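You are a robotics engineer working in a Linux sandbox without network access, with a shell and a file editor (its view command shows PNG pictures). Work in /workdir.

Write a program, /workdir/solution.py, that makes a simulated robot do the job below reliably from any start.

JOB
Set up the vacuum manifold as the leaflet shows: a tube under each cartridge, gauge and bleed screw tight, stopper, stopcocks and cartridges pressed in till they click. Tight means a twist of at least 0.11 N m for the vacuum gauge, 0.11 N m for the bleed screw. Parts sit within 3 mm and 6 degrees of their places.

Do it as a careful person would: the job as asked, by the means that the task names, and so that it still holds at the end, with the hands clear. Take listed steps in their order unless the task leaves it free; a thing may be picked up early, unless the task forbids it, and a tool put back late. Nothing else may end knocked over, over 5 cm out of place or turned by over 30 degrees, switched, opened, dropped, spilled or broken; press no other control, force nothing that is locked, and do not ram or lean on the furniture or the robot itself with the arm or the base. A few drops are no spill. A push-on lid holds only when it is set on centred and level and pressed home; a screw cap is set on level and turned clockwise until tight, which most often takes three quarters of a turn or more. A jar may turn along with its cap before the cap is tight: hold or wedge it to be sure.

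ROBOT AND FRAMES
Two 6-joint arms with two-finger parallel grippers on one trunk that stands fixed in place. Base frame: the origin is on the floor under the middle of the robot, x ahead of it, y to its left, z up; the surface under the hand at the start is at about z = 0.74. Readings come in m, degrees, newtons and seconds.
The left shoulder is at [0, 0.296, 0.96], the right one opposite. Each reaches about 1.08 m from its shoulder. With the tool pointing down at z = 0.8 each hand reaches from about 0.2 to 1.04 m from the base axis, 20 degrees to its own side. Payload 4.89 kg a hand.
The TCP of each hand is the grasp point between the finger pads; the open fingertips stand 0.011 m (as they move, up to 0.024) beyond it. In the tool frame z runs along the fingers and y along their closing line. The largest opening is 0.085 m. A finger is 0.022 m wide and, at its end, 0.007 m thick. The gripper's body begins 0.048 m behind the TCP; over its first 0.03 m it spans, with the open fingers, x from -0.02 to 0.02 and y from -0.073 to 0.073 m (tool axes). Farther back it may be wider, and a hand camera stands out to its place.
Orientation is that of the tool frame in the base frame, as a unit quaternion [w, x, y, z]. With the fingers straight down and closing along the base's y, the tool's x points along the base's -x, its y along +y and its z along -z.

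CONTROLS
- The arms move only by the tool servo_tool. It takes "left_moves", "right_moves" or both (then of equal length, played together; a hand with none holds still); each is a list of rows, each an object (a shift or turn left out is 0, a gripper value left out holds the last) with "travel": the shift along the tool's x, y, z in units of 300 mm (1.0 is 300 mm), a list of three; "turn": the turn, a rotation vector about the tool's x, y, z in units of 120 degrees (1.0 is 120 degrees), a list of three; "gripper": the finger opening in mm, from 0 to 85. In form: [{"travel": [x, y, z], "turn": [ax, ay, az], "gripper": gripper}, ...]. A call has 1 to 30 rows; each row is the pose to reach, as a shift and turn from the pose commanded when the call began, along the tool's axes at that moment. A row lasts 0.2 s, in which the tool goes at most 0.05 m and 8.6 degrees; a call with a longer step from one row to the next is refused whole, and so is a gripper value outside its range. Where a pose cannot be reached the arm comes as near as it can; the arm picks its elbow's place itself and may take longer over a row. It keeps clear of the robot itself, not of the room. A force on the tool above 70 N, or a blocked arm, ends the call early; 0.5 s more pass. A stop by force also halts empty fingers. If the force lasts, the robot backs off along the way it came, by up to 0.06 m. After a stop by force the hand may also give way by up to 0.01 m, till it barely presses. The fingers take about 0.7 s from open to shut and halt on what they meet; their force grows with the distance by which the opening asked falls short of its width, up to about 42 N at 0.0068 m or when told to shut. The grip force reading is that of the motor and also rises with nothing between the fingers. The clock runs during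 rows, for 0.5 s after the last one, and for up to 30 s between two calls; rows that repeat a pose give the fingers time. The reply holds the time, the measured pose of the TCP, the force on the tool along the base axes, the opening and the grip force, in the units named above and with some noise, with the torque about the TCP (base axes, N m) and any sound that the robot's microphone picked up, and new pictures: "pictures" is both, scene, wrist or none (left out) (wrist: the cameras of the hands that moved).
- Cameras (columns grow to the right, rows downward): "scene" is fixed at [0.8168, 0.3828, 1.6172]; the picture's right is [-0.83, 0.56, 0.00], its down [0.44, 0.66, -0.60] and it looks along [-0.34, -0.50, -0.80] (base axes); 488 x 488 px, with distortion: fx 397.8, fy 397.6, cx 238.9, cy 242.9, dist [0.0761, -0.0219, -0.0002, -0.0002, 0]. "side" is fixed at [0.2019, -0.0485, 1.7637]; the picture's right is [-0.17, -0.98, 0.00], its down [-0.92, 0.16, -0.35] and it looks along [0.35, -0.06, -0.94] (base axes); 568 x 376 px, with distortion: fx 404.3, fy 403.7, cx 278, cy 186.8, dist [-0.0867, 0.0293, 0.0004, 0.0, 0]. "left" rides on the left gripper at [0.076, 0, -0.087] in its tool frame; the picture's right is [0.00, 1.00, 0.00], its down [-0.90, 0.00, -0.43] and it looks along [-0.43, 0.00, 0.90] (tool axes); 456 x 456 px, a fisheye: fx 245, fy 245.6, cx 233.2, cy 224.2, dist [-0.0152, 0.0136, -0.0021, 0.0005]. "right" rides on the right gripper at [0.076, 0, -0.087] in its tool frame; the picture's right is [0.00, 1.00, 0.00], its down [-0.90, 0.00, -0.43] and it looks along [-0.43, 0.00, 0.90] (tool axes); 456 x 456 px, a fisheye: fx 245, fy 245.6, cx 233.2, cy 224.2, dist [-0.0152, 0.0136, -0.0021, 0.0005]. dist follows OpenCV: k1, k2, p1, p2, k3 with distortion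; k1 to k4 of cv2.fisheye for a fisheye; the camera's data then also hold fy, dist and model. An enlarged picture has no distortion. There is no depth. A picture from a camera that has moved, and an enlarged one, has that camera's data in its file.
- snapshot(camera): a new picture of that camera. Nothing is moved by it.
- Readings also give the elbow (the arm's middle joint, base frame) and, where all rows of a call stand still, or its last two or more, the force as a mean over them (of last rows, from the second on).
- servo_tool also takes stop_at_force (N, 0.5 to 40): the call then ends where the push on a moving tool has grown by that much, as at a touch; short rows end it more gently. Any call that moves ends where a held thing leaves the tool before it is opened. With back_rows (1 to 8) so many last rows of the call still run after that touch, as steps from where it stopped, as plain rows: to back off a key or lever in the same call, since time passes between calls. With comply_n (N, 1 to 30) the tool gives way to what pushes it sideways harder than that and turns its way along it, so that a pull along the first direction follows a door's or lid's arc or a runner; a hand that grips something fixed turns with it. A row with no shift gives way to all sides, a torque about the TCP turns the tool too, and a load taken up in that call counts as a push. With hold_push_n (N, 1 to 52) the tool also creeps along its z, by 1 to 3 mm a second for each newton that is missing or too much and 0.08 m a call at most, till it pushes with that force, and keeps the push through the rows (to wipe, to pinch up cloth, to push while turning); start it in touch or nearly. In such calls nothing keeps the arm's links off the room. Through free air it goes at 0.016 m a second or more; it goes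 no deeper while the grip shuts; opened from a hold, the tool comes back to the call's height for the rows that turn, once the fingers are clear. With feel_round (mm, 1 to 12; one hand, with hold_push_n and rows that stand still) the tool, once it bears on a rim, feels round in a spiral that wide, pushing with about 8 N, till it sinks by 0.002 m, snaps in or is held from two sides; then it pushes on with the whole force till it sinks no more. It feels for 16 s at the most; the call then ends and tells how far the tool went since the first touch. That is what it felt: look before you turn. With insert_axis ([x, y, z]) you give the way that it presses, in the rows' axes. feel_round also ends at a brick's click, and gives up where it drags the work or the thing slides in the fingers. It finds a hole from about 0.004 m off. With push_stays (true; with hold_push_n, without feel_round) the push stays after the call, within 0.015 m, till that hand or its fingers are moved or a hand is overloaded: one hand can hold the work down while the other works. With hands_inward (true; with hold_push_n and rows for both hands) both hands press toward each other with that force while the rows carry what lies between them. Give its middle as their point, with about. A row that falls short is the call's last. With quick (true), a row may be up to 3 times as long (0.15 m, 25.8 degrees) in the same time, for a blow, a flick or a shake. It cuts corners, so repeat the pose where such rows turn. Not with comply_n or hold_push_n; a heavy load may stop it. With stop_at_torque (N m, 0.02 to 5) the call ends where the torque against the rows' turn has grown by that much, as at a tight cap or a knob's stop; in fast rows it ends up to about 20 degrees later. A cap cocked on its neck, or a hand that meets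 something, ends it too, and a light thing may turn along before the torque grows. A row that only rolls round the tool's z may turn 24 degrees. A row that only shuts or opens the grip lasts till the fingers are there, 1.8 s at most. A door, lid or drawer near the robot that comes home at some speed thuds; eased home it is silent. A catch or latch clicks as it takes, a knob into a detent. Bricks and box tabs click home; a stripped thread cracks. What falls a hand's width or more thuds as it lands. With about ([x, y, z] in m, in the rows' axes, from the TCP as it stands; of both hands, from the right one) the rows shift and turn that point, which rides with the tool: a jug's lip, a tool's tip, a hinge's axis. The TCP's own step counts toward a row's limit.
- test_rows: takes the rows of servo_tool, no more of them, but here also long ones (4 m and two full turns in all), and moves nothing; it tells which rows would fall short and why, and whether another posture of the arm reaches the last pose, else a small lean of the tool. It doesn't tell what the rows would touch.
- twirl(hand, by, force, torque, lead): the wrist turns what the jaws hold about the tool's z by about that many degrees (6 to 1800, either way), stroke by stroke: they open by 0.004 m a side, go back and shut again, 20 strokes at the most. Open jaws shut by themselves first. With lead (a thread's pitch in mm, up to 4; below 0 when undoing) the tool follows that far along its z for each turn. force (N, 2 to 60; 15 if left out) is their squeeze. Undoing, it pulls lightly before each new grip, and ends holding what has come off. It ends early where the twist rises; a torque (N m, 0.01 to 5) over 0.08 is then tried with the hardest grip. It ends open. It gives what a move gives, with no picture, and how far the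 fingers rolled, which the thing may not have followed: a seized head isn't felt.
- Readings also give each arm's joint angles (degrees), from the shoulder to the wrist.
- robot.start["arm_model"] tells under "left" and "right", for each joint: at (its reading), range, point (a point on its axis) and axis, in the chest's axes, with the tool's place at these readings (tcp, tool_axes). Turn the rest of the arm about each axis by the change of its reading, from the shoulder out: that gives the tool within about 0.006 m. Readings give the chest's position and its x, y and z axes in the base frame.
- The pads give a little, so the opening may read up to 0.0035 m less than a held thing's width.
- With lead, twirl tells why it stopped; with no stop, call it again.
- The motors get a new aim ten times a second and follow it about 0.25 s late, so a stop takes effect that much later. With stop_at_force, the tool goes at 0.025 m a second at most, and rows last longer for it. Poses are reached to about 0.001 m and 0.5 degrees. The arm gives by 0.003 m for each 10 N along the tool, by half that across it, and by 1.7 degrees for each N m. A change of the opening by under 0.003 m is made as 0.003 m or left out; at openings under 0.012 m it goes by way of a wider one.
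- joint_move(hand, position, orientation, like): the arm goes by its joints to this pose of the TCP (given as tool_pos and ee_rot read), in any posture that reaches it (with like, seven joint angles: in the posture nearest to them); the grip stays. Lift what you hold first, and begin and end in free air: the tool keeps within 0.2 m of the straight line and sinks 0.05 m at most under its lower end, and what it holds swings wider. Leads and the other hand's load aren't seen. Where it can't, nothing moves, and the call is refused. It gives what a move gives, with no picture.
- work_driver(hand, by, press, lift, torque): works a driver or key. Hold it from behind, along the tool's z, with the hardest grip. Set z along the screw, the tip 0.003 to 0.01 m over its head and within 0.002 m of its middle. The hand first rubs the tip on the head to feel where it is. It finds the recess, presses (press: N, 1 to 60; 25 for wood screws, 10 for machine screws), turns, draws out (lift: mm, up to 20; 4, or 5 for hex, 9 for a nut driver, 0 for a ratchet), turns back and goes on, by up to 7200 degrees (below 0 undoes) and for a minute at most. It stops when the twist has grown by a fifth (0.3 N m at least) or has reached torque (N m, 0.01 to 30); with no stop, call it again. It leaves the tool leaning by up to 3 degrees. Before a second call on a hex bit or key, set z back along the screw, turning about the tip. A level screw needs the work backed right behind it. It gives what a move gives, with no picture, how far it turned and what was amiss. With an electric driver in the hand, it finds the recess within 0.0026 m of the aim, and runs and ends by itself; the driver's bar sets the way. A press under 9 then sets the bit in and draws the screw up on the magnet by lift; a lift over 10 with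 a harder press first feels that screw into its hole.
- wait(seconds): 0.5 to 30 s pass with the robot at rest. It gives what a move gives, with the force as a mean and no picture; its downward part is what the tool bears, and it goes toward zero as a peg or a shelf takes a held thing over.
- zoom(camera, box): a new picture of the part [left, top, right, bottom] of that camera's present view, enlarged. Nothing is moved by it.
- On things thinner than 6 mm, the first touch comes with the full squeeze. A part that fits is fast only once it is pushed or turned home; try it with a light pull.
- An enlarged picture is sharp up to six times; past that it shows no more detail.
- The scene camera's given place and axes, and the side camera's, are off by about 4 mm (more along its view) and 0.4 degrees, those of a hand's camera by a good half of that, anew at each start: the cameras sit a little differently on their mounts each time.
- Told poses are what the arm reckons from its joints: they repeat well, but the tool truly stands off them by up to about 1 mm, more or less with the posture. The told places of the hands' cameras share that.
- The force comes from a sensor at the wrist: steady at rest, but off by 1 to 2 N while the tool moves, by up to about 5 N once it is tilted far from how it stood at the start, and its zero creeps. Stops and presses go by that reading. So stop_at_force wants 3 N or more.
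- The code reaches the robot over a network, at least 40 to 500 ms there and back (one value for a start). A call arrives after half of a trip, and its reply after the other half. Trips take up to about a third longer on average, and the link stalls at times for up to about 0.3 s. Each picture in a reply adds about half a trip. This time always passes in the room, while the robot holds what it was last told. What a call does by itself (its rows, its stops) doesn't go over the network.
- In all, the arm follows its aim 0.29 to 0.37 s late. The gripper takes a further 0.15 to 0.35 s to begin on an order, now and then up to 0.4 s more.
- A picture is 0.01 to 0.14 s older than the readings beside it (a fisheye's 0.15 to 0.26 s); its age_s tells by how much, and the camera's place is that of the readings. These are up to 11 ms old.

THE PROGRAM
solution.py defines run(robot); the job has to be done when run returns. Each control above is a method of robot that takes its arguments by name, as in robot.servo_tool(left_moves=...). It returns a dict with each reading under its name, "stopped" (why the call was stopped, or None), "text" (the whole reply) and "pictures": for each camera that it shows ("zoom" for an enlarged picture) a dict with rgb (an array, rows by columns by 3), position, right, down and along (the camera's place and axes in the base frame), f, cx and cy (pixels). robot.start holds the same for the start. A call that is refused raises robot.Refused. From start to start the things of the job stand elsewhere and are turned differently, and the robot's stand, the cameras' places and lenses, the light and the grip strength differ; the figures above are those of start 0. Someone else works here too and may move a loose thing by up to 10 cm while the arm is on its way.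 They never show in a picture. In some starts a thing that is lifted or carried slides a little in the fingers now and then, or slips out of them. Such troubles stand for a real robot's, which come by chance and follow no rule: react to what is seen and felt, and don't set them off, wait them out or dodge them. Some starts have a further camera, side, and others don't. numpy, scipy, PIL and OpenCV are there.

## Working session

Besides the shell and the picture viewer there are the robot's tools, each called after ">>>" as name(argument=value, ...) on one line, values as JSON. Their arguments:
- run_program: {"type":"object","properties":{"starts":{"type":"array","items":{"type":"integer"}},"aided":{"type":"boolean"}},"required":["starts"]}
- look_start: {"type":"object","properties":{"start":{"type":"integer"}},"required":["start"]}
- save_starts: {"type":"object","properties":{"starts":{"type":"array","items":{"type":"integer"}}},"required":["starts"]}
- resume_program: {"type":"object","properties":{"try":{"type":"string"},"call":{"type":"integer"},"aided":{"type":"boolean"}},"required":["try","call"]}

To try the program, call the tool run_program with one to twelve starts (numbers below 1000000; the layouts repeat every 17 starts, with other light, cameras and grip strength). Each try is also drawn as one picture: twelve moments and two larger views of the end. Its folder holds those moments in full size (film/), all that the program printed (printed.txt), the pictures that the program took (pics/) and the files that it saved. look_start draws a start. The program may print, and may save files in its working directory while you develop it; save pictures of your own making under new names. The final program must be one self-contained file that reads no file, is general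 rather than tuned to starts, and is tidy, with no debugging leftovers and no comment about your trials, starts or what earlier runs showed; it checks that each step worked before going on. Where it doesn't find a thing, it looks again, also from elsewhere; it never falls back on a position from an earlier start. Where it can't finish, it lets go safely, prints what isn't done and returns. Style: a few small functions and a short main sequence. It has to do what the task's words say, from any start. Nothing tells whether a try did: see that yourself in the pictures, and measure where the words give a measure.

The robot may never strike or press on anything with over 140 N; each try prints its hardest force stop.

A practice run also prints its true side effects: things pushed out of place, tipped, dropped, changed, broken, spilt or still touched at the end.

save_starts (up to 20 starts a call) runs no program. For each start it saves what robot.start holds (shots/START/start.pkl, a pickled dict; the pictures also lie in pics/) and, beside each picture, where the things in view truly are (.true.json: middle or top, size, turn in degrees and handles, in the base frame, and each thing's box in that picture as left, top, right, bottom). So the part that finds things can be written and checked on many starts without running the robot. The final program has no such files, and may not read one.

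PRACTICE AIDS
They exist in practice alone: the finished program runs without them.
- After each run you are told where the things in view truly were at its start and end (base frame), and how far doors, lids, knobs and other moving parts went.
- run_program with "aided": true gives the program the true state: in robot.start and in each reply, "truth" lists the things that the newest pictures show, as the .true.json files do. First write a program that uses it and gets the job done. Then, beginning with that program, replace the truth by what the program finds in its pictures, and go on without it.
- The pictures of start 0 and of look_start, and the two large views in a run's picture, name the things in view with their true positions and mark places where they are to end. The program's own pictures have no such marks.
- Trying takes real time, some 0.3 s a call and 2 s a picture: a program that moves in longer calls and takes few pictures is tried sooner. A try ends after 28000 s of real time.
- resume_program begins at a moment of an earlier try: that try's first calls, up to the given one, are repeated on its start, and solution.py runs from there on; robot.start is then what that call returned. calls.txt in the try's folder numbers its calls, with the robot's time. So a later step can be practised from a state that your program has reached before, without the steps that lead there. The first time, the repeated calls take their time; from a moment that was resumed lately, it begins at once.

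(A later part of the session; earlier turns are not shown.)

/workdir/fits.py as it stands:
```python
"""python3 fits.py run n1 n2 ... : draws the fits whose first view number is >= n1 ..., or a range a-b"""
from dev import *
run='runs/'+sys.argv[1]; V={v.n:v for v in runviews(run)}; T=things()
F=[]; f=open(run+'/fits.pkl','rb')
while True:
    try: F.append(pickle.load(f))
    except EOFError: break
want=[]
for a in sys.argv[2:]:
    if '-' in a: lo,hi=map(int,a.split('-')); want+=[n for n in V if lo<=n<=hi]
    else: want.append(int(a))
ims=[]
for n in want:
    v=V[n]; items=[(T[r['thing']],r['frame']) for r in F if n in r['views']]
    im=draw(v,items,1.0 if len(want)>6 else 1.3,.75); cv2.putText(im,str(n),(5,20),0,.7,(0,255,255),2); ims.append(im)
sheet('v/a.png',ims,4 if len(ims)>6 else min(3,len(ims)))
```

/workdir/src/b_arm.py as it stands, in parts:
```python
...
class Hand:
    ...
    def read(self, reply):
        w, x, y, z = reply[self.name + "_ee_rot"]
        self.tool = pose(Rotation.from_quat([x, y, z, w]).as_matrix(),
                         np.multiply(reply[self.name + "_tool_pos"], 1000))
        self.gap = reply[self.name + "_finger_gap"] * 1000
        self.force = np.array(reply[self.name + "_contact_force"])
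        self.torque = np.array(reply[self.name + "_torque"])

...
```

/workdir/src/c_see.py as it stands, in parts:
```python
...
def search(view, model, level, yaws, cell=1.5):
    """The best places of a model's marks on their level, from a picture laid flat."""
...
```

>>> run_program(starts=[0,3,15])

```text
start 0: the program ran to its end; ended at 659 s after 253 calls; force stops 0; side effects: none; picture: runs/014_start0/film.png
truly, at the start (base frame, m): manifold tank middle [0.616, -0.025, 0.788], turned -92.0 degrees; collection rack middle [0.723, -0.024, 0.778], turned -91.0 degrees; manifold lid middle [0.498, -0.024, 0.755], turned -87.0 degrees; collection tube middle [0.484, 0.203, 0.781], turned -93.0 degrees; collection tube middle [0.522, 0.201, 0.781], turned -93.0 degrees; collection tube middle [0.56, 0.198, 0.781], turned -93.0 degrees; collection tube middle [0.598, 0.196, 0.781], turned -93.0 degrees; collection tube middle [0.636, 0.194, 0.781], turned -93.0 degrees; red stopcock middle [0.752, -0.328, 0.745], turned -109.0 degrees; red cartridge middle [0.448, -0.382, 0.749], turned -104.0 degrees; yellow stopcock middle [0.408, -0.158, 0.745], turned 19.0 degrees; yellow cartridge middle [0.814, -0.105, 0.749], turned -107.0 degrees; green stopcock middle [0.742, -0.437, 0.745], turned 43.0 degrees; green cartridge middle [0.532, -0.228, 0.749], turned -171.0 degrees; blue stopcock middle [0.576, -0.449, 0.745], turned 83.0 degrees; blue cartridge middle [0.727, -0.219, 0.749], turned 52.0 degrees
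truly, at the end (base frame, m): manifold tank middle [0.616, -0.025, 0.788], turned -92.0 degrees; collection rack middle [0.617, -0.015, 0.787], turned -92.0 degrees; manifold lid middle [0.616, -0.014, 0.846], turned -91.0 degrees; collection tube middle [0.619, 0.055, 0.791], turned -1.0 degrees; collection tube middle [0.619, 0.027, 0.791], turned -92.0 degrees; collection tube middle [0.617, -0.001, 0.791], turned -91.0 degrees; collection tube middle [0.616, -0.029, 0.791], turned -92.0 degrees; collection tube middle [0.616, -0.057, 0.791], turned -92.0 degrees; red stopcock middle [0.752, -0.328, 0.745], turned -109.0 degrees; red cartridge middle [0.448, -0.382, 0.749], turned -104.0 degrees; yellow stopcock middle [0.408, -0.158, 0.745], turned 19.0 degrees; yellow cartridge middle [0.814, -0.105, 0.749], turned -107.0 degrees; green stopcock middle [0.742, -0.437, 0.745], turned 43.0 degrees; green cartridge middle [0.532, -0.228, 0.749], turned -171.0 degrees; blue stopcock middle [0.576, -0.449, 0.745], turned 83.0 degrees; blue cartridge middle [0.727, -0.219, 0.749], turned 52.0 degrees
rack: the rack slipped from the fingers
lid: the lid slipped from the fingers
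gauge: the gauge is not where it was
Stopped: dev stop
Not done: stopper, red stopcock, yellow stopcock, green stopcock, blue stopcock, purple stopcock, red cartridge, yellow cartridge, green cartridge, blue cartridge, purple cartridge

start 3: the program ran to its end; ended at 864 s after 354 calls; force stops 0; side effects: none; picture: runs/014_start3/film.png
truly, at the start (base frame, m): manifold tank middle [0.709, -0.042, 0.788], turned -88.0 degrees; collection rack middle [0.816, -0.02, 0.778], turned -88.0 degrees; manifold lid middle [0.593, -0.04, 0.755], turned -90.0 degrees; collection tube middle [0.655, 0.208, 0.781], turned -98.0 degrees; collection tube middle [0.692, 0.203, 0.781], turned -98.0 degrees; collection tube middle [0.73, 0.197, 0.781], turned -98.0 degrees; collection tube middle [0.768, 0.192, 0.781], turned -98.0 degrees; collection tube middle [0.805, 0.186, 0.781], turned -98.0 degrees; red stopcock middle [0.889, -0.085, 0.745], turned -26.0 degrees; red cartridge middle [0.564, -0.268, 0.749], turned -111.0 degrees; yellow stopcock middle [0.789, -0.418, 0.745], turned -42.0 degrees; yellow cartridge middle [0.81, -0.208, 0.749], turned 148.0 degrees; green stopcock middle [0.468, -0.253, 0.745], turned 108.0 degrees; green cartridge middle [0.858, -0.349, 0.749], turned 21.0 degrees; blue stopcock middle [0.856, -0.283, 0.745], turned -29.0 degrees; blue cartridge middle [0.517, -0.059, 0.749], turned -131.0 degrees
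truly, at the end (base frame, m): manifold tank middle [0.709, -0.042, 0.788], turned -88.0 degrees; collection rack middle [0.708, -0.032, 0.787], turned -88.0 degrees; manifold lid middle [0.709, -0.033, 0.846], turned -88.0 degrees; collection tube middle [0.709, -0.074, 0.791], turned -104.0 degrees; collection tube middle [0.708, -0.046, 0.791], turned -115.0 degrees; collection tube middle [0.707, -0.018, 0.791], turned -88.0 degrees; collection tube middle [0.706, 0.009, 0.791], turned -88.0 degrees; collection tube middle [0.705, 0.038, 0.791], turned -13.0 degrees; red stopcock middle [0.889, -0.085, 0.745], turned -26.0 degrees; red cartridge middle [0.564, -0.268, 0.749], turned -111.0 degrees; yellow stopcock middle [0.789, -0.418, 0.745], turned -42.0 degrees; yellow cartridge middle [0.81, -0.208, 0.749], turned 148.0 degrees; green stopcock middle [0.468, -0.253, 0.745], turned 108.0 degrees; green cartridge middle [0.858, -0.349, 0.749], turned 21.0 degrees; blue stopcock middle [0.856, -0.283, 0.745], turned -29.0 degrees; blue cartridge middle [0.517, -0.059, 0.749], turned -131.0 degrees
rack: the rack caught on its way in
gauge: the gauge is not where it was
gauge: the gauge is not where it was
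gauge: the gauge is not where it was
gauge: the gauge is not where it was
bleed screw: the bleed screw slipped from the fingers
bleed screw: the fingers did not close on the bleed screw
bleed screw: the fingers did not close on the bleed screw
bleed screw: the fingers did not close on the bleed screw
bleed screw: the fingers did not close on the bleed screw
Stopped: the bleed screw could not be put in
Not done: bleed screw, stopper, red stopcock, yellow stopcock, green stopcock, blue stopcock, purple stopcock, red cartridge, yellow cartridge, green cartridge, blue cartridge, purple cartridge

start 15: the program ran to its end; ended at 650 s after 302 calls; force stops 0; side effects: none; picture: runs/014_start15/film.png
truly, at the start (base frame, m): manifold tank middle [0.818, -0.022, 0.788], turned -88.0 degrees; collection rack middle [0.926, -0.037, 0.778], turned -89.0 degrees; manifold lid middle [0.647, 0.144, 0.755], turned 104.0 degrees; collection tube middle [0.796, 0.222, 0.781], turned -97.0 degrees; collection tube middle [0.833, 0.217, 0.781], turned -97.0 degrees; collection tube middle [0.871, 0.213, 0.781], turned -97.0 degrees; collection tube middle [0.909, 0.208, 0.781], turned -97.0 degrees; collection tube middle [0.947, 0.204, 0.781], turned -97.0 degrees; red stopcock middle [0.704, -0.245, 0.745], turned 99.0 degrees; red cartridge middle [0.595, -0.255, 0.749], turned -158.0 degrees; yellow stopcock middle [0.665, -0.098, 0.745], turned 177.0 degrees; yellow cartridge middle [0.946, -0.295, 0.749], turned -94.0 degrees; green stopcock middle [0.996, 0.064, 0.745], turned 124.0 degrees; green cartridge middle [0.892, -0.394, 0.749], turned 177.0 degrees; blue stopcock middle [0.723, -0.15, 0.745], turned -71.0 degrees; blue cartridge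 middle [0.6, -0.104, 0.749], turned -25.0 degrees
truly, at the end (base frame, m): manifold tank middle [0.818, -0.022, 0.788], turned -88.0 degrees; collection rack middle [0.804, -0.031, 0.863], turned -93.0 degrees; manifold lid middle [0.647, 0.144, 0.755], turned 104.0 degrees; collection tube middle [0.796, 0.222, 0.781], turned -97.0 degrees; collection tube middle [0.833, 0.217, 0.781], turned -97.0 degrees; collection tube middle [0.871, 0.213, 0.781], turned -97.0 degrees; collection tube middle [0.909, 0.208, 0.781], turned -97.0 degrees; collection tube middle [0.947, 0.204, 0.781], turned -97.0 degrees; red stopcock middle [0.704, -0.245, 0.745], turned 99.0 degrees; red cartridge middle [0.595, -0.255, 0.749], turned -158.0 degrees; yellow stopcock middle [0.665, -0.098, 0.745], turned 177.0 degrees; yellow cartridge middle [0.946, -0.295, 0.749], turned -94.0 degrees; green stopcock middle [0.996, 0.064, 0.745], turned 124.0 degrees; green cartridge middle [0.892, -0.394, 0.749], turned 177.0 degrees; blue stopcock middle [0.723, -0.15, 0.745], turned -71.0 degrees; blue cartridge middle [0.6, -0.104, 0.749], turned -25.0 degrees
rack: the left arm was stopped on its way
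rack: the rack slipped from the fingers
rack: the rack was not found
rack: the rack was not found
rack: the rack was not found
rack: the rack was not found
Stopped: the rack could not be put in
Not done: rack, tube 1, tube 2, tube 3, tube 4, tube 5, lid, gauge, bleed screw, stopper, red stopcock, yellow stopcock, green stopcock, blue stopcock, purple stopcock, red cartridge, yellow cartridge, green cartridge, blue cartridge, purple cartridge
```

```bash
cd /workdir; ./lg 014_start0 "===== rack" 42; echo ......; ./lg 014_start0 "===== lid" 150
```

```text
## ===== rack call 17 t 28.60
## plan rack left seat w 6 room 49.18 (725.8 75.8 817.2 yaw 178.6 tilt 180.0)
18 31.5s l n9 -> (724.8 75.6 862.0 yaw 178.6 tilt 179.7) gap 36.1 F[ 0.6  0.5 -0.6] T[-0.06  0.08  0.01]  
19 zoom l f=402
20 zoom l f=488
## measure rack [(0.82)] (722.2 -23.4 738.3 yaw 88.6 tilt 0.0) was (723.4 -25.2 740.0 yaw 88.6 tilt 0.0)
## plan rack left seat w 6 room 48.11 (724.8 77.5 815.4 yaw 178.6 tilt 180.0)
21 33.0s l n3 -> (724.6 77.2 860.3 yaw 178.6 tilt 179.7) gap 26.0 F[1.3 0.4 0.4] T[-0.06  0.17  0.  ]  
22 35.3s l n8 saf=8 -> (725.0 77.7 823.6 yaw 178.6 tilt 179.7) gap 26.0 F[ 0.3 -0.2  1.5] T[0.04 0.05 0.01]  
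23 37.3s l n7 saf=6 -> (724.7 77.7 815.8 yaw 178.6 tilt 179.7) gap 26.0 F[ 1.1  0.5 -0.3] T[-0.08  0.15  0.01]  
24 39.0s l n2 -> (724.7 77.7 815.8 yaw 178.6 tilt 179.7) gap 5.9 F[1.  0.7 0. ] T[-0.12  0.12  0.04]  
25 40.5s l n3 -> (724.8 78.0 829.5 yaw 178.5 tilt 179.7) gap 5.9 F[ 0.8  0.2 -1.8] T[ 0.15  0.12 -0.01]  
26 42.1s l n6 -> (724.6 77.8 874.8 yaw 178.6 tilt 179.8) gap 0.0 F[0.1 0.1 0.2] T[-0.01  0.   -0.02] STOP 6 (left hand): the held thing left the tool; the commanded pose is now the measured one stoppe
## TROUBLE the rack slipped from the fingers
27 44.3s l n7 -> (781.9 11.5 1030.7 yaw -150.0 tilt 176.1) gap 85.1 F[ 0.3 -0.1  0.7] T[0.02 0.05 0.  ]  
28 zoom l f=270
## sight rack 0.90 (721.8 -21.9 740.9 yaw 86.8 tilt 0.0)
## plan rack left seat w 6 room 50.13 (727.5 79.0 817.2 yaw 176.8 tilt 180.0)
29 46.9s l n7 -> (727.3 78.8 861.9 yaw 176.8 tilt 179.9) gap 36.1 F[0.4 0.3 1.2] T[-0.04  0.05 -0.01]  
30 zoom l f=401
31 zoom l f=479
## measure rack [(0.81)] (722.0 -22.0 738.4 yaw 86.8 tilt 0.0) was (721.8 -21.9 740.0 yaw 86.8 tilt 0.0)
## plan rack left seat w 6 room 50.35 (727.7 78.8 815.6 yaw 176.8 tilt 180.0)
32 48.4s l n3 -> (727.4 78.9 861.0 yaw 176.8 tilt 179.8) gap 26.0 F[ 1.  -0.1  0.6] T[0.02 0.14 0.  ]  
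33 50.7s l n8 saf=8 -> (728.2 78.2 823.2 yaw 176.8 tilt 179.8) gap 26.0 F[0.9 0.5 1.1] T[-0.06  0.12  0.01]  
34 52.5s l n6 saf=6 -> (728.1 78.2 815.7 yaw 176.8 tilt 179.8) gap 26.0 F[1.  0.9 0. ] T[-0.12  0.14  0.01]  
35 54.2s l n2 -> (728.2 78.3 815.8 yaw 176.8 tilt 179.9) gap 5.9 F[ 0.8  1.1 -0.1] T[-0.12  0.12  0.04]  
36 55.6s l n3 -> (727.9 78.4 829.7 yaw 176.8 tilt 179.8) gap 5.9 F[ 0.6  0.  -1.1] T[ 0.19  0.09 -0.01]  
37 57.3s l n5 -> (728.0 78.9 874.6 yaw 176.8 tilt 179.9) gap 5.9 F[ 0.6 -0.3 -1.7] T[0.24 0.07 0.  ]  
38 59.5s l n7 -> (620.3 83.7 941.5 yaw 178.4 tilt 179.8) gap 5.9 F[ 0.3 -0.4 -1.9] T[0.26 0.03 0.  ]  
39 zoom l f=739
40 zoom l f=544
## carrier tank 0.70 (615.5 -13.2 739.5 yaw -91.8 tilt 0.0) d[-4.6 -1.9 -0.5 | 0.0 0.0 -0.1]
41 61.0s l n3 -> (619.6 88.0 925.8 yaw 178.4 tilt 179.8) gap 5.9 F[ 0.4 -0.7 -0.9] T[0.29 0.05 0.  ]  
42 zoom l f=350
43 zoom l f=334
## held rack 0.81 d[-0.4 -0.6 1.9 | 0.5 0.1 -0.1]
44 62.5s l n3 -> (619.5 88.5 917.2 yaw 178.4 tilt 179.4) gap 5.9 F[ 1.2  0.2 -0.9] T[0.16 0.16 0.  ]  
45 66.8s l n18 saf=6 -> (619.6 88.3 832.0 yaw 178.4 tilt 179.4) gap 5.9 F[ 0.3  0.3 -0.8] T[0.16 0.04 0.01]  
46 69.0s l n10 saf=5 -> (620.0 88.2 825.3 yaw 178.4 tilt 179.4) gap 5.9 F[ 0.5 -0.2 -1.4] T[0.22 0.06 0.01] STOP 8 (left force
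## set in rack 1.21
47 70.7s l n2 -> (620.0 88.3 825.4 yaw 178.4 tilt 179.4) gap 26.0 F[0.5 0.2 0.3] T[-0.04  0.08  0.01]  
......
## ===== lid call 150 t 228.60
## plan lid left seat w 26 room 9.65 (498.2 -25.0 780.3 yaw -87.6 tilt 180.0)
151 230.8s l n7 -> (498.6 -24.9 825.3 yaw -87.7 tilt 179.7) gap 56.0 F[ 0.8 -0.2  0.9] T[0.03 0.09 0.02]  
152 zoom l f=497
153 zoom l f=308
## measure lid [(0.89)] (497.4 -23.7 739.0 yaw -87.5 tilt 0.0) was (498.2 -25.0 740.0 yaw -87.6 tilt 0.0)
## plan lid left seat w 26 room 10.48 (497.4 -23.7 779.2 yaw -87.5 tilt 180.0)
154 232.4s l n3 -> (497.9 -24.6 824.3 yaw -87.7 tilt 179.7) gap 45.9 F[ 1.  -0.7  0.8] T[0.1  0.13 0.02]  
155 234.6s l n8 saf=8 -> (497.4 -23.2 787.7 yaw -87.7 tilt 179.7) gap 45.9 F[1.8 0.6 0.6] T[-0.08  0.26  0.02]  
156 236.7s l n7 saf=6 -> (498.0 -23.6 779.0 yaw -87.2 tilt 179.8) gap 45.9 F[0.4 0.8 0.3] T[-0.11  0.06  0.01]  
157 238.4s l n2 -> (497.9 -23.7 779.1 yaw -87.2 tilt 179.6) gap 26.0 F[0.9 0.9 0.5] T[-0.48  0.08 -0.03]  
158 239.6s l n3 -> (497.5 -23.3 793.4 yaw -87.2 tilt 179.8) gap 26.0 F[ 0.4  0.6 -2.8] T[-0.08  0.06  0.  ]  
159 240.7s l n5 -> (497.3 -23.7 838.6 yaw -87.2 tilt 179.6) gap 0.0 F[0.4 0.3 0.3] T[-0.04  0.08  0.  ] STOP 4 (left hand): the held thing left the tool; the commanded pose is now the measured one sto
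## TROUBLE the lid slipped from the fingers
160 242.8s l n7 -> (497.0 45.6 1016.7 yaw -90.0 tilt 176.2) gap 85.1 F[0.3 0.  0.1] T[ 0.    0.02 -0.02]  
161 zoom l f=268
## sight lid 0.88 (490.7 -23.6 738.3 yaw -87.1 tilt 0.0)
## plan lid left seat w 26 room 17.01 (490.8 -23.6 780.3 yaw -87.1 tilt 180.0)
162 245.2s l n7 -> (491.1 -23.6 824.9 yaw -87.2 tilt 179.9) gap 56.0 F[ 0.8 -0.2  0.9] T[0.02 0.1  0.02]  
163 zoom l f=496
164 zoom l f=309
## measure lid [(0.89)] (491.6 -23.8 739.0 yaw -87.1 tilt 0.0) was (490.8 -23.6 740.0 yaw -87.1 tilt 0.0)
## plan lid left seat w 26 room 16.23 (491.6 -23.8 779.2 yaw -87.1 tilt 180.0)
165 246.8s l n3 -> (491.8 -24.2 824.1 yaw -87.2 tilt 179.9) gap 45.9 F[ 0.7 -0.4  0.4] T[0.06 0.09 0.02]  
166 249.1s l n8 saf=8 -> (491.1 -23.5 787.6 yaw -87.2 tilt 179.9) gap 45.9 F[0.4 0.4 0.2] T[-0.05  0.06  0.02]  
167 251.1s l n7 saf=6 -> (491.2 -23.6 779.0 yaw -87.2 tilt 179.9) gap 45.9 F[ 0.8 -0.3  0.8] T[0.05 0.1  0.01]  
168 252.7s l n2 -> (491.1 -23.7 779.1 yaw -86.9 tilt 179.7) gap 26.0 F[0.1 0.1 3.5] T[0.42 0.24 0.21]  
169 254.1s l n3 -> (491.7 -24.0 792.8 yaw -86.9 tilt 179.9) gap 26.0 F[ 0.9 -0.2 -3.8] T[0.02 0.12 0.  ]  
170 255.7s l n5 -> (491.6 -24.0 838.0 yaw -86.9 tilt 179.9) gap 26.0 F[ 0.4  0.8 -3.3] T[-0.11  0.06  0.  ]  
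171 257.2s l n4 -> (456.1 -9.0 907.9 yaw -91.7 tilt 179.9) gap 26.0 F[ 0.9 -0.2 -2.9] T[0.04 0.11 0.  ]  
172 zoom l f=794
173 zoom l f=423
## carrier tank 0.51 (614.5 -16.5 741.5 yaw -92.1 tilt 0.0) d[2.1 -1.3 -0.1 | -0.0 0.0 -0.2]
174 260.0s l n9 -> (614.4 -17.1 892.0 yaw -91.7 tilt 179.9) gap 26.0 F[ 1.3 -1.2 -3.1] T[0.16 0.17 0.01]  
175 zoom l f=325
176 zoom l f=106
## held lid 0.78 d[-0.3 0.3 0.3 | 0.1 -0.1 0.2]
177 261.6s l n3 -> (614.7 -16.4 885.4 yaw -92.3 tilt 179.9) gap 26.0 F[ 0.9 -0.6 -3.1] T[0.08 0.11 0.02]  
178 264.5s l n14 saf=5 -> (615.3 -15.9 873.5 yaw -92.1 tilt 179.3) gap 26.0 F[ 1.1  0.4 -2.3] T[-0.04  0.   -0.02] STOP 12 (left force
## set in lid 1.11
179 266.3s l n6 hold_push_n=20 -> (616.2 -15.4 872.1 yaw -91.8 tilt 179.3) gap 26.0 F[ 1.5  6.5 16.8] T[-0.23  0.03  0.02]  
180 268.8s l n2 -> (616.2 -15.2 872.1 yaw -91.8 tilt 179.3) gap 45.6 F[ 0.8 -0.1  0.5] T[0.01 0.1  0.01]  
181 270.9s l n7 -> (614.5 -16.5 917.4 yaw -92.3 tilt 179.8) gap 45.6 F[ 1.   0.8 -0.2] T[-0.11  0.14 -0.01]  
182 zoom l f=499
183 zoom l f=309
## seated lid 0.88 d[-2.4 1.8 -2.5 | -0.0 0.0 0.4]
## ===== gauge call 183 t 270.90
184 275.1s l n16 -> (398.1 339.8 1098.3 yaw -179.8 tilt 179.9) gap 45.6 F[ 1.2 -0.1 -0.1] T[0.03 0.16 0.01]  
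185 278.1s r n12 -> (804.7 -396.5 1047.9 yaw 180.0 tilt 176.1) gap 85.1 F[ 0.2 -0.5  0.5] T[ 0.07  0.02 -0.03]  
186 zoom r f=258
##   sight red stopcock 0.50 slant 0.19 (460.0 -368.4 741.3 yaw 82.3 tilt 22.4)
##   sight red stopcock 0.76 slant 0.02 (771.1 -332.1 744.5 yaw -107.9 tilt 87.6)
##   sight bleed screw 0.89 slant 0.02 (674.7 -426.8 744.8 yaw -0.1 tilt 6.1)
##   sight yellow cartridge 0.72 slant 0.22 (805.0 -142.4 748.0 yaw 69.0 tilt 89.2)
##   sight green cartridge 0.61 slant 0.17 (503.9 -236.3 749.7 yaw 1.0 tilt 79.0)
##   sight green cartridge 0.61 slant 0.16 (503.8 -236.5 750.0 yaw 1.2 tilt 79.4)
##   sight green stopcock 0.66 slant 0.01 (729.1 -428.1 745.6 yaw 43.2 tilt 87.9)
##   sight blue stopcock 0.82 slant 0.08 (560.3 -451.8 746.2 yaw 82.2 tilt 88.1)
##   sight blue cartridge 0.74 slant 0.08 (702.7 -196.2 743.2 yaw -41.7 tilt 81.7)
##   sight purple cartridge 0.73 slant 0.08 (534.2 -382.2 742.4 yaw -32.4 tilt 82.7)
##   sight purple stopcock 0.63 slant 0.10 (683.2 -217.2 740.4 yaw -111.4 tilt 6.0)
##   sight gauge 0.49 slant 0.18 (590.7 -149.6 766.5 yaw -36.9 tilt 75.6)
##   sight gauge 0.35 slant 0.10 (732.0 -178.2 759.5 yaw 85.5 tilt 90.1)
##   sight stopper 0.40 slant 0.20 (453.6 -276.2 745.7 yaw -68.6 tilt 83.5)
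##   sight stopper 0.45 slant 0.14 (583.1 -247.9 774.2 yaw -25.1 tilt 134.7)
##   sight stopper 0.43 slant 0.18 (582.9 -176.0 761.4 yaw -139.3 tilt 126.8)
##   sight stopper 0.42 slant 0.07 (580.0 -468.2 741.2 yaw 19.9 tilt 27.5)
##   sight stopper 0.48 slant 0.06 (593.1 -428.0 742.0 yaw 20.7 tilt 33.4)
##   sight stopper 0.38 slant 0.11 (577.3 -236.9 754.8 yaw -58.9 tilt 31.4)
##   sight stopper 0.59 slant 0.19 (663.2 -98.1 751.6 yaw -103.9 tilt 86.2)
##   sight stopper 0.45 slant 0.01 (741.1 -346.5 772.2 yaw -180.0 tilt 178.1)
##   sight stopper 0.46 slant 0.20 (808.2 -163.6 801.1 yaw -120.0 tilt 92.0)
187 290.9s r n7 -> (805.2 -196.1 1048.5 yaw 180.0 tilt 176.2) gap 85.1 F[-0.1 -0.7  0.6] T[ 0.09 -0.03 -0.02]  
188 zoom r f=256
##   sight red stopcock 0.54 slant 0.24 (451.2 -350.3 744.8 yaw -158.0 tilt 80.7)
##   sight red stopcock 0.72 slant 0.05 (770.6 -332.3 746.9 yaw -108.5 tilt 89.6)
##   sight bleed screw 0.88 slant 0.16 (676.4 -426.3 742.9 yaw -0.0 tilt 4.2)
##   sight yellow cartridge 0.70 slant 0.05 (805.1 -140.8 746.5 yaw -106.8 tilt 92.9)
##   sight green stopcock 0.64 slant 0.11 (545.8 -229.5 739.5 yaw 39.9 tilt 10.6)
##   sight green stopcock 0.73 slant 0.15 (728.7 -429.0 745.8 yaw 43.8 tilt 90.7)
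##   sight blue stopcock 0.81 slant 0.21 (559.7 -451.7 746.0 yaw 84.7 tilt 87.6)
##   sight blue cartridge 0.78 slant 0.00 (700.6 -196.5 740.2 yaw -40.9 tilt 87.1)
##   sight purple cartridge 0.69 slant 0.18 (537.0 -383.4 745.9 yaw -21.2 tilt 74.3)
##   sight purple stopcock 0.75 slant 0.01 (682.4 -232.8 745.5 yaw 0.4 tilt 88.3)
##   sight gauge 0.39 slant 0.01 (712.5 -281.5 756.8 yaw 80.7 tilt 54.2)
##   sight gauge 0.36 slant 0.00 (696.7 -230.8 743.7 yaw 58.5 tilt 48.1)
##   sight stopper 0.35 slant 0.15 (605.4 -104.0 843.4 yaw -40.5 tilt 23.7)
##   sight stopper 0.56 slant 0.10 (562.6 -236.0 752.5 yaw 20.2 tilt 20.4)
##   sight stopper 0.68 slant 0.10 (613.2 -133.7 856.8 yaw -20.5 tilt 24.7)
##   sight stopper 0.42 slant 0.08 (597.7 -167.3 745.1 yaw -0.1 tilt 4.7)
##   sight stopper 0.42 slant 0.07 (597.9 -167.3 745.3 yaw -0.2 tilt 5.0)
##   sight stopper 0.72 slant 0.09 (610.0 -132.1 849.1 yaw -20.6 tilt 24.7)
##   sight stopper 0.38 slant 0.19 (585.2 -436.1 744.1 yaw -53.7 tilt 79.4)
##   sight stopper 0.49 slant 0.07 (579.3 -233.3 752.7 yaw 19.2 tilt 27.2)
##   sight stopper 0.42 slant 0.17 (597.2 -413.3 740.9 yaw 101.3 tilt 41.8)
##   sight stopper 0.40 slant 0.02 (690.8 -221.8 741.3 yaw -98.6 tilt 29.5)
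##   sight stopper 0.43 slant 0.01 (692.7 -227.1 766.2 yaw 179.9 tilt 174.5)
##   sight stopper 0.41 slant 0.01 (725.2 -233.7 766.0 yaw 180.0 tilt 174.8)
##   sight stopper 0.38 slant 0.15 (751.2 -427.1 748.5 yaw 110.1 tilt 98.7)
##   sight stopper 0.39 slant 0.03 (811.4 -139.5 765.5 yaw 179.3 tilt 168.3)
189 304.1s r n10 -> (555.1 -396.9 1047.7 yaw 180.0 tilt 176.2) gap 85.1 F[ 0.1  0.  -0.2] T[-0.01  0.01 -0.02]  
190 zoom r f=255
##   sight red cartridge 0.74 slant 0.01 (440.2 -419.3 746.0 yaw 179.3 tilt 90.0)
##   sight red stopcock 0.64 slant 0.17 (749.1 -329.3 743.6 yaw -111.9 tilt 35.6)
##   sight yellow stopcock 0.82 slant 0.15 (401.0 -145.0 745.4 yaw 19.6 tilt 90.5)
##   sight bleed screw 0.86 slant 0.11 (677.9 -427.3 742.6 yaw 0.1 tilt 4.6)
##   sight green cartridge 0.68 slant 0.09 (497.7 -234.8 745.6 yaw 9.2 tilt 86.4)
##   sight green stopcock 0.56 slant 0.17 (737.3 -444.1 738.7 yaw 69.0 tilt 17.5)
##   sight blue stopcock 0.72 slant 0.04 (559.9 -452.5 742.9 yaw 78.3 tilt 78.0)
##   sight blue cartridge 0.38 slant 0.21 (751.6 -240.2 741.0 yaw -160.3 tilt 48.8)
##   sight purple cartridge 0.69 slant 0.03 (534.5 -381.9 748.9 yaw -32.0 tilt 85.9)
##   sight purple stopcock 0.63 slant 0.18 (687.9 -214.3 742.4 yaw 136.5 tilt 31.2)
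##   sight gauge 0.75 slant 0.05 (433.0 -264.8 736.9 yaw -79.9 tilt 25.1)
##   sight gauge 0.36 slant 0.01 (411.8 -387.5 753.2 yaw -20.2 tilt 72.2)
##   sight gauge 0.40 slant 0.08 (507.8 -197.2 761.7 yaw 100.5 tilt 94.1)
##   sight gauge 0.47 slant 0.19 (639.6 -146.0 765.9 yaw -144.0 tilt 74.1)
##   sight stopper 0.46 slant 0.14 (413.1 -179.8 741.5 yaw -23.5 tilt 30.0)
##   sight stopper 0.45 slant 0.00 (467.7 -361.5 739.9 yaw -0.0 tilt 2.3)
##   sight stopper 0.70 slant 0.02 (498.3 -337.3 747.3 yaw -80.5 tilt 94.4)
##   sight stopper 0.62 slant 0.02 (565.6 -384.6 739.8 yaw -0.4 tilt 8.0)
##   sight stopper 0.36 slant 0.04 (562.6 -460.8 740.0 yaw 0.0 tilt 14.4)
##   sight stopper 0.62 slant 0.27 (566.6 -124.6 806.0 yaw -138.1 tilt 43.8)
##   sight stopper 0.43 slant 0.19 (648.4 -176.8 759.4 yaw -18.5 tilt 106.9)
##   sight stopper 0.52 slant 0.29 (618.4 -128.1 853.6 yaw -119.2 tilt 81.5)
##   sight stopper 0.52 slant 0.31 (613.0 -134.1 859.1 yaw -116.5 tilt 75.3)
##   sight stopper 0.44 slant 0.16 (672.2 -210.4 743.2 yaw -89.4 tilt 76.3)
##   sight stopper 0.42 slant 0.16 (730.0 -433.2 745.6 yaw -80.0 tilt 71.7)
##   sight stopper 0.53 slant 0.17 (725.4 -353.0 741.9 yaw -160.5 tilt 30.2)
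##   sight stopper 0.65 slant 0.20 (746.5 -230.4 744.6 yaw -178.1 tilt 82.1)
## plan gauge right seat w 40 room 20.61 (436.8 -284.1 778.9 yaw 176.7 tilt 154.9)
191 316.5s r n12 -> (440.2 -302.3 820.2 yaw 176.9 tilt 154.8) gap 66.4 F[-0.8 -0.3  1.2] T[-0.01 -0.1  -0.04]  
192 zoom r f=868
193 318.0s r n4 -> (444.3 -281.4 845.5 yaw 176.9 tilt 154.8) gap 66.4 F[-1.  -0.6  0.4] T[ 0.06 -0.12 -0.07]  
194 zoom r f=919
## measure gauge [(0.44), (0.39)] (442.3 -273.7 732.4 yaw -81.4 tilt 10.8) was (433.0 -264.8 736.9 yaw -79.9 tilt 25.1)
## TROUBLE the gauge is not where it was
195 320.4s r n6 -> (504.5 -273.2 928.3 yaw 179.9 tilt 175.6) gap 85.1 F[-0.6  0.   0. ] T[-0.01 -0.1  -0.03]  
196 zoom r f=272
##   sight red cartridge 0.79 slant 0.07 (440.3 -417.3 746.6 yaw 77.7 tilt 83.6)
##   sight yellow stopcock 0.83 slant 0.08 (400.4 -143.1 745.2 yaw 19.1 tilt 89.8)
##   sight green cartridge 0.72 slant 0.08 (497.8 -234.4 746.4 yaw 9.5 tilt 87.7)
##   sight blue stopcock 0.77 slant 0.24 (559.0 -452.2 746.5 yaw 83.7 tilt 89.4)
##   sight purple cartridge 0.70 slant 0.19 (534.5 -381.0 749.3 yaw 144.1 tilt 90.6)
##   sight gauge 0.79 slant 0.00 (434.1 -276.7 737.8 yaw 0.4 tilt 6.3)
##   sight gauge 0.33 slant 0.15 (527.2 -419.1 755.3 yaw 61.2 tilt 75.2)
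##   sight gauge 0.34 slant 0.26 (616.8 -104.0 776.6 yaw 33.0 tilt 92.0)
##   sight stopper 0.36 slant 0.06 (405.0 -189.7 745.0 yaw 54.8 tilt 82.6)
##   sight stopper 0.39 slant 0.07 (443.5 -350.4 739.4 yaw -0.2 tilt 8.2)
##   sight stopper 0.43 slant 0.07 (443.6 -355.6 739.9 yaw 100.1 tilt 18.4)
##   sight stopper 0.71 slant 0.04 (497.8 -335.6 747.7 yaw -80.5 tilt 94.4)
```

View /workdir/runs/014_start0/film.png

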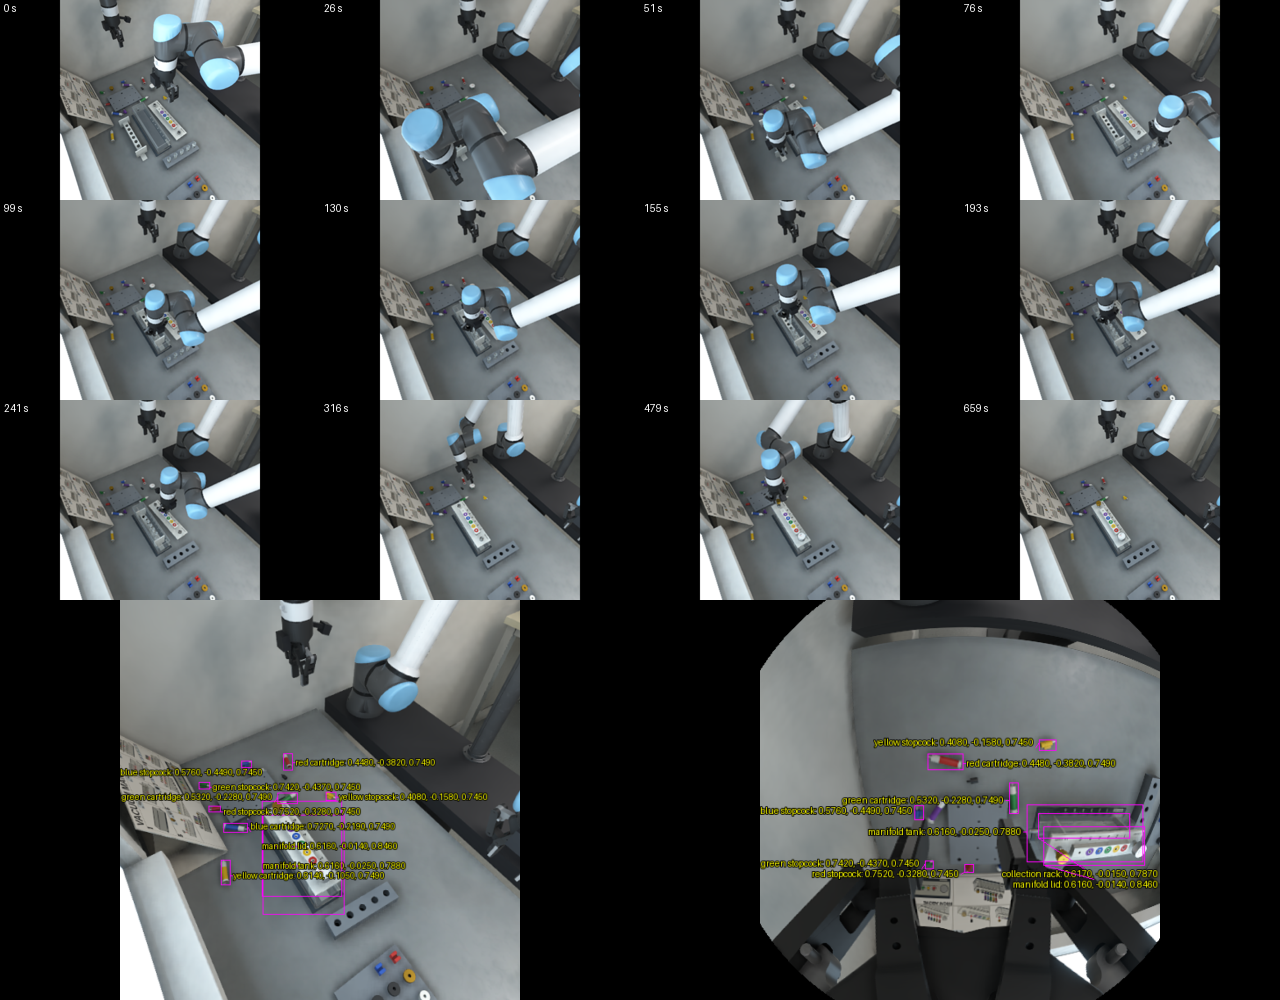

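```bash
cd /workdir && sed -i 's#^sed \(.*\) runs/$1/log.txt |#grep -v "^##   sight" runs/$1/log.txt | sed \1 |#' lg && ./lg 014_start0 "^195 " 100 260 | grep -v zoom
```

```text
./lg: line 3: unexpected EOF while looking for matching `"'
```

```bash
cd /workdir && cat > lg <<'EOF'
#!/usr/bin/env python3
"lg run [from-regex] [n] [width] ; env S=1 keeps sightings, N=1 notes only"
import sys,re,os
a=sys.argv[1:]+['']*4; L=open(f'/workdir/runs/{a[0]}/log.txt').read().split('\n')
if a[1]: L=L[next(i for i,l in enumerate(L) if re.search(a[1],l)):]
out=[]
for l in L:
    if ' zoom ' in l[:12] and not os.environ.get('Z'): continue
    if l.startswith('##   sight') and not os.environ.get('S'): continue
    if os.environ.get('N') and not l.startswith('##'): continue
    l=re.sub(r'head pan[^|]*\|?','',l).replace('np.float64','').replace('stopped in row','STOP').replace('stop_at_force','saf').replace(' servo moves=',' n').replace('yaw ','').replace('tilt ','').replace('the commanded pose is now the measured one','')
    l=re.sub(r' \((left|right) hand\): the force on the tool changed by as much as.*?(\||$)',' force |',l)
    l=re.sub(r' T\[[^\]]*\]',lambda m:m.group(0) if os.environ.get('T') else '',l); l=re.sub(r' +',' ',l)
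    out.append(l[:int(a[3] or 200)])
print('\n'.join(out[:int(a[2] or 1000)]))
EOF
rm nt; T=1 ./lg 014_start0 "^195 " 100 420
```

```text
195 320.4s r n6 -> (504.5 -273.2 928.3 179.9 175.6) gap 85.1 F[-0.6 0. 0. ] T[-0.01 -0.1 -0.03] 
## plan gauge right seat w 40 room 25.54 (436.1 -281.4 783.9 -179.6 173.7)
197 327.2s r n5 -> (437.6 -285.5 828.4 -179.8 173.6) gap 66.1 F[ 0.3 -0.2 0.5] T[ 0.03 0.02 -0.02] 
199 328.8s r n4 -> (437.9 -257.8 846.4 -179.8 173.6) gap 66.4 F[-0.2 -0.7 0.1] T[ 0.1 -0.03 -0.05] 
## measure gauge [(0.63), (0.44)] (435.5 -280.5 736.3 0.2 0.3) was (434.1 -276.7 737.8 0.4 6.3)
## plan gauge right seat w 40 room 25.98 (435.3 -280.4 782.6 -179.8 179.7)
201 330.9s r n4 -> (435.5 -280.1 827.9 -179.8 179.5) gap 56.3 F[0.4 0. 0.5] T[-0.01 0.05 -0.03] 
202 333.1s r n8 saf=8 -> (436.0 -280.1 790.5 -179.8 179.5) gap 56.0 F[-0.3 -0.2 1. ] T[ 0.02 -0.05 -0.03] 
203 335.0s r n6 saf=6 -> (435.6 -280.7 782.4 -179.8 179.5) gap 56.0 F[ 0.2 -0.1 0.7] T[ 0.01 0. -0.03] 
204 336.7s r n2 -> (435.6 -280.7 782.5 -179.8 179.5) gap 39.5 F[-0.2 -0.5 0.8] T[ 0.05 -0.01 -0.02] 
205 337.9s r n3 -> (435.5 -280.4 796.1 -179.8 179.5) gap 39.5 F[ 0. -0.3 -1.1] T[ 0.03 0. -0.03] 
206 339.8s r n6 -> (435.1 -280.4 841.3 -179.8 179.5) gap 39.5 F[ 0.2 -0.4 -0.4] T[ 0.06 0.03 -0.03] 
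207 343.8s r n16 -> (619.8 105.4 914.0 -91.8 180.0) gap 39.2 F[ 0.2 -0.4 0. ] T[ 0.06 0.02 -0.04] 
## carrier lid 0.88 (617.2 -14.9 831.5 -91.8 0.0) d[0.7 0.8 1.5 | 0.0 0.0 -0.1]
## held gauge 0.53 d[-0.7 -0.4 -3.0 | -0.2 3.3 0.0]
## slid 0 0.71 d[-0.3 -0.5 -5.0 | -0.1 -0.0 0.0]
211 345.5s r n3 -> (620.7 104.7 913.8 -91.9 180.0) gap 39.2 F[ 0.2 -0.4 0. ] T[ 0.05 0.03 -0.03] 
212 348.7s r n13 saf=5 -> (620.7 105.2 899.6 -91.9 179.7) gap 39.2 F[-1.1 -1. 4.3] T[ 0.09 -0.15 -0.02] 
## touch gauge 0.92
213 428.7s r twirl hand=right by=1080 force=25 torque=0.16 lead=1.5 -> (620.1 104.8 898.6 151.2 179.5) gap 58.5 F[-0.3 -0.9 0.4] T[ 0.11 -0.04 -0.04] the twist at the wrist rose to the torque asked for fingers rolled: 1028.0 | strokes: 8 | stopped: the twist at the wrist rose to the torque asked for
## twirled gauge -0.08
214 430.4s r n2 -> (620.1 104.8 898.6 151.2 179.5) gap 55.7 F[-0.3 -1. 0.7] T[ 0.13 -0.05 -0.04] 
215 432.4s r n7 -> (620.4 104.7 953.6 151.2 179.5) gap 55.7 F[-0.5 -0.8 -0.2] T[ 0.11 -0.07 -0.04] 
## seated gauge 0.57 d[0.0 1.0 0.5 | -0.6 1.8 0.0]
## ===== bleed screw call 216 t 432.40
## plan bleed screw right shift w 27 room 26.47 (677.4 -423.9 787.4 146.3 167.0)
217 436.8s r n16 -> (671.2 -415.2 832.1 146.1 167.0) gap 47.6 F[0.1 0.2 0.6] T[-0.03 0.02 -0.04] 
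219 438.4s r n4 -> (686.5 -387.9 843.7 146.1 167.2) gap 47.6 F[-0.2 -1.1 -0.2] T[ 0.12 -0.05 -0.02] 
## measure bleed screw [(0.65), (0.66)] (675.3 -424.7 743.3 0.0 2.4) was (674.7 -426.8 744.8 -0.1 6.1)
## plan bleed screw right shift w 27 room 23.16 (672.5 -422.7 785.9 159.2 162.9)
221 440.6s r n5 -> (659.6 -416.6 829.3 159.1 162.6) gap 37.5 F[ 0. -0.5 1.7] T[ 0.07 0.05 -0.02] 
222 442.9s r n8 saf=8 -> (669.8 -422.3 793.9 159.1 162.8) gap 37.5 F[ 0.2 -0.6 1.4] T[ 0.07 0.07 -0.02] 
223 445.0s r n7 saf=6 -> (672.3 -422.8 786.1 159.1 162.8) gap 37.5 F[ 0.3 -0.3 1.4] T[ 0.04 0.09 -0.02] 
224 446.6s r n2 -> (672.3 -422.8 786.2 159.1 162.7) gap 27.2 F[ 0.2 -0.4 1.4] T[ 0.06 0.07 -0.01] 
225 447.9s r n3 -> (672.2 -423.1 800.2 159.1 162.8) gap 27.2 F[ 0.4 -0.6 -0.3] T[ 0.06 0.07 -0.02] 
226 449.6s r n5 -> (659.9 -417.4 842.9 159.1 162.8) gap 27.2 F[ 0.4 -0.3 -0.1] T[ 0.03 0.08 -0.02] 
227 452.2s r n9 -> (423.4 -266.2 823.0 158.7 164.6) gap 27.2 F[ 0.7 -0.6 -0.1] T[0.08 0.11 0. ] 
228 457.1s r n24 saf=4 -> (423.3 -266.1 786.2 158.7 164.6) gap 26.9 F[ 0. -0.4 1. ] T[0.08 0.06 0.01] STOP 21 force |
229 458.5s r n2 -> (423.3 -266.1 786.2 158.7 164.6) gap 36.7 F[-0.3 -0.4 1. ] T[ 0.03 -0.03 0.01] 
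230 460.4s r n6 -> (412.2 -261.9 829.4 158.7 164.6) gap 36.7 F[ 0.3 -0.4 0.3] T[ 0.01 0.06 -0.02] 
## plan bleed screw right seat w 27 room 49.48 (425.2 -266.8 781.7 165.0 180.0)
231 462.2s r n5 -> (425.0 -267.2 827.3 165.1 179.7) gap 52.1 F[-0.7 -0.1 0.2] T[ 0.02 -0.09 -0.04] 
233 464.0s r n4 -> (433.0 -237.8 841.2 165.1 179.7) gap 52.1 F[-0.5 -0.6 -0.1] T[ 0.08 -0.07 -0.04] 
## measure bleed screw [(0.63), (0.64)] (425.0 -266.9 744.1 0.0 2.3) was (425.2 -266.8 740.0 0.0 0.0)
## plan bleed screw right seat w 27 room 51.54 (423.9 -265.7 785.8 165.0 177.7)
235 465.9s r n4 -> (422.4 -264.2 830.8 165.0 178.1) gap 42.0 F[-0.4 -0.1 0.6] T[ 0.02 -0.03 -0.02] 
236 468.1s r n8 saf=8 -> (423.5 -265.6 793.6 165.1 177.7) gap 42.0 F[-0.1 -0.3 0.2] T[ 0.03 -0.02 -0.03] 
237 470.0s r n6 saf=6 -> (423.9 -265.6 785.9 165.1 177.7) gap 42.0 F[-0.4 -0.4 1.2] T[ 0.04 -0.03 -0.02] 
238 471.7s r n2 -> (423.9 -265.6 785.9 165.1 177.7) gap 26.0 F[-0.3 -0.4 1.1] T[ 0.01 0.01 -0.03] 
239 472.9s r n3 -> (423.5 -265.9 799.9 165.1 177.7) gap 26.0 F[-0.1 0. -0.6] T[ 0. -0.01 -0.03] 
240 474.8s r n6 -> (422.6 -264.5 844.9 165.1 177.7) gap 26.0 F[-0.7 -0.1 0.1] T[ 0. -0.09 -0.02] 
241 478.6s r n15 -> (613.9 -133.5 910.4 88.2 179.6) gap 26.0 F[-0.2 -0.4 -0.5] T[ 0.05 -0.02 -0.02] 
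## carrier lid 0.92 (617.0 -13.6 830.8 -91.5 0.0) d[-1.3 -0.3 -0.7 | -0.0 0.0 0.3]
## held bleed screw 0.69 d[-0.2 -0.0 -0.8 | 0.2 2.2 0.0]
245 480.2s r n3 -> (614.7 -132.3 903.9 88.7 177.8) gap 26.0 F[-0.8 -0.6 0.7] T[ 0.06 -0.12 -0.02] 
246 482.0s r n13 saf=5 -> (614.3 -132.2 900.3 88.7 177.8) gap 26.0 F[0.1 0. 0.9] T[-0.01 0.03 -0.01] STOP 6 force |
## touch bleed screw 10.86
247 547.2s r twirl hand=right by=1080 force=25 torque=0.16 lead=1.5 -> (614.0 -133.7 899.4 48.6 177.7) gap 39.2 F[-0.1 -0.3 0.7] T[ 0.03 -0.01 -0.03] fingers rolled: 940.0 | strokes: 6
## twirled bleed screw 9.96
248 613.1s r twirl hand=right by=1080 force=25 torque=0.16 lead=1.5 -> (614.1 -133.4 898.1 48.7 177.9) gap 39.2 F[ 0.4 -0.3 -0.1] T[ 0.03 0.06 -0.04] fingers rolled: 900.0 | strokes: 6
## twirled bleed screw 8.66
249 652.0s r twirl hand=right by=1080 force=25 torque=0.16 lead=1.5 -> (614.3 -133.3 898.4 138.7 177.6) gap 39.2 F[-0.2 -0.4 -0.1] T[ 0.03 -0.04 -0.03] the twist at the wrist rose to the torque asked for fingers rolled: 320.0 | strokes: 4 | stopped: the twist at the wrist rose to the torque asked for
## twirled bleed screw 8.96
250 653.6s r n2 -> (614.3 -133.3 898.5 138.7 177.6) gap 42.3 F[-0.5 -0.2 -0.1] T[ 0.01 -0.08 -0.03] 
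251 655.7s r n7 -> (615.2 -131.5 953.0 138.7 177.6) gap 42.3 F[-0.3 -0.4 -0.2] T[ 0.04 -0.05 -0.02] 
## seated bleed screw 0.70 d[0.2 -1.7 4.9 | -0.1 0.7 0.0]
## ===== stopper call 252 t 655.70
253 658.9s r n12 -> (399.3 -340.0 1098.9 -180.0 179.6) gap 42.3 F[0.3 0. 0.3] T[ 0. 0.05 -0.03] 
```

```bash
cd /workdir && python3 fits.py 014_start0 198 210 216 232 244 252 2>&1 | tail -3
```

```text
(no output)
```

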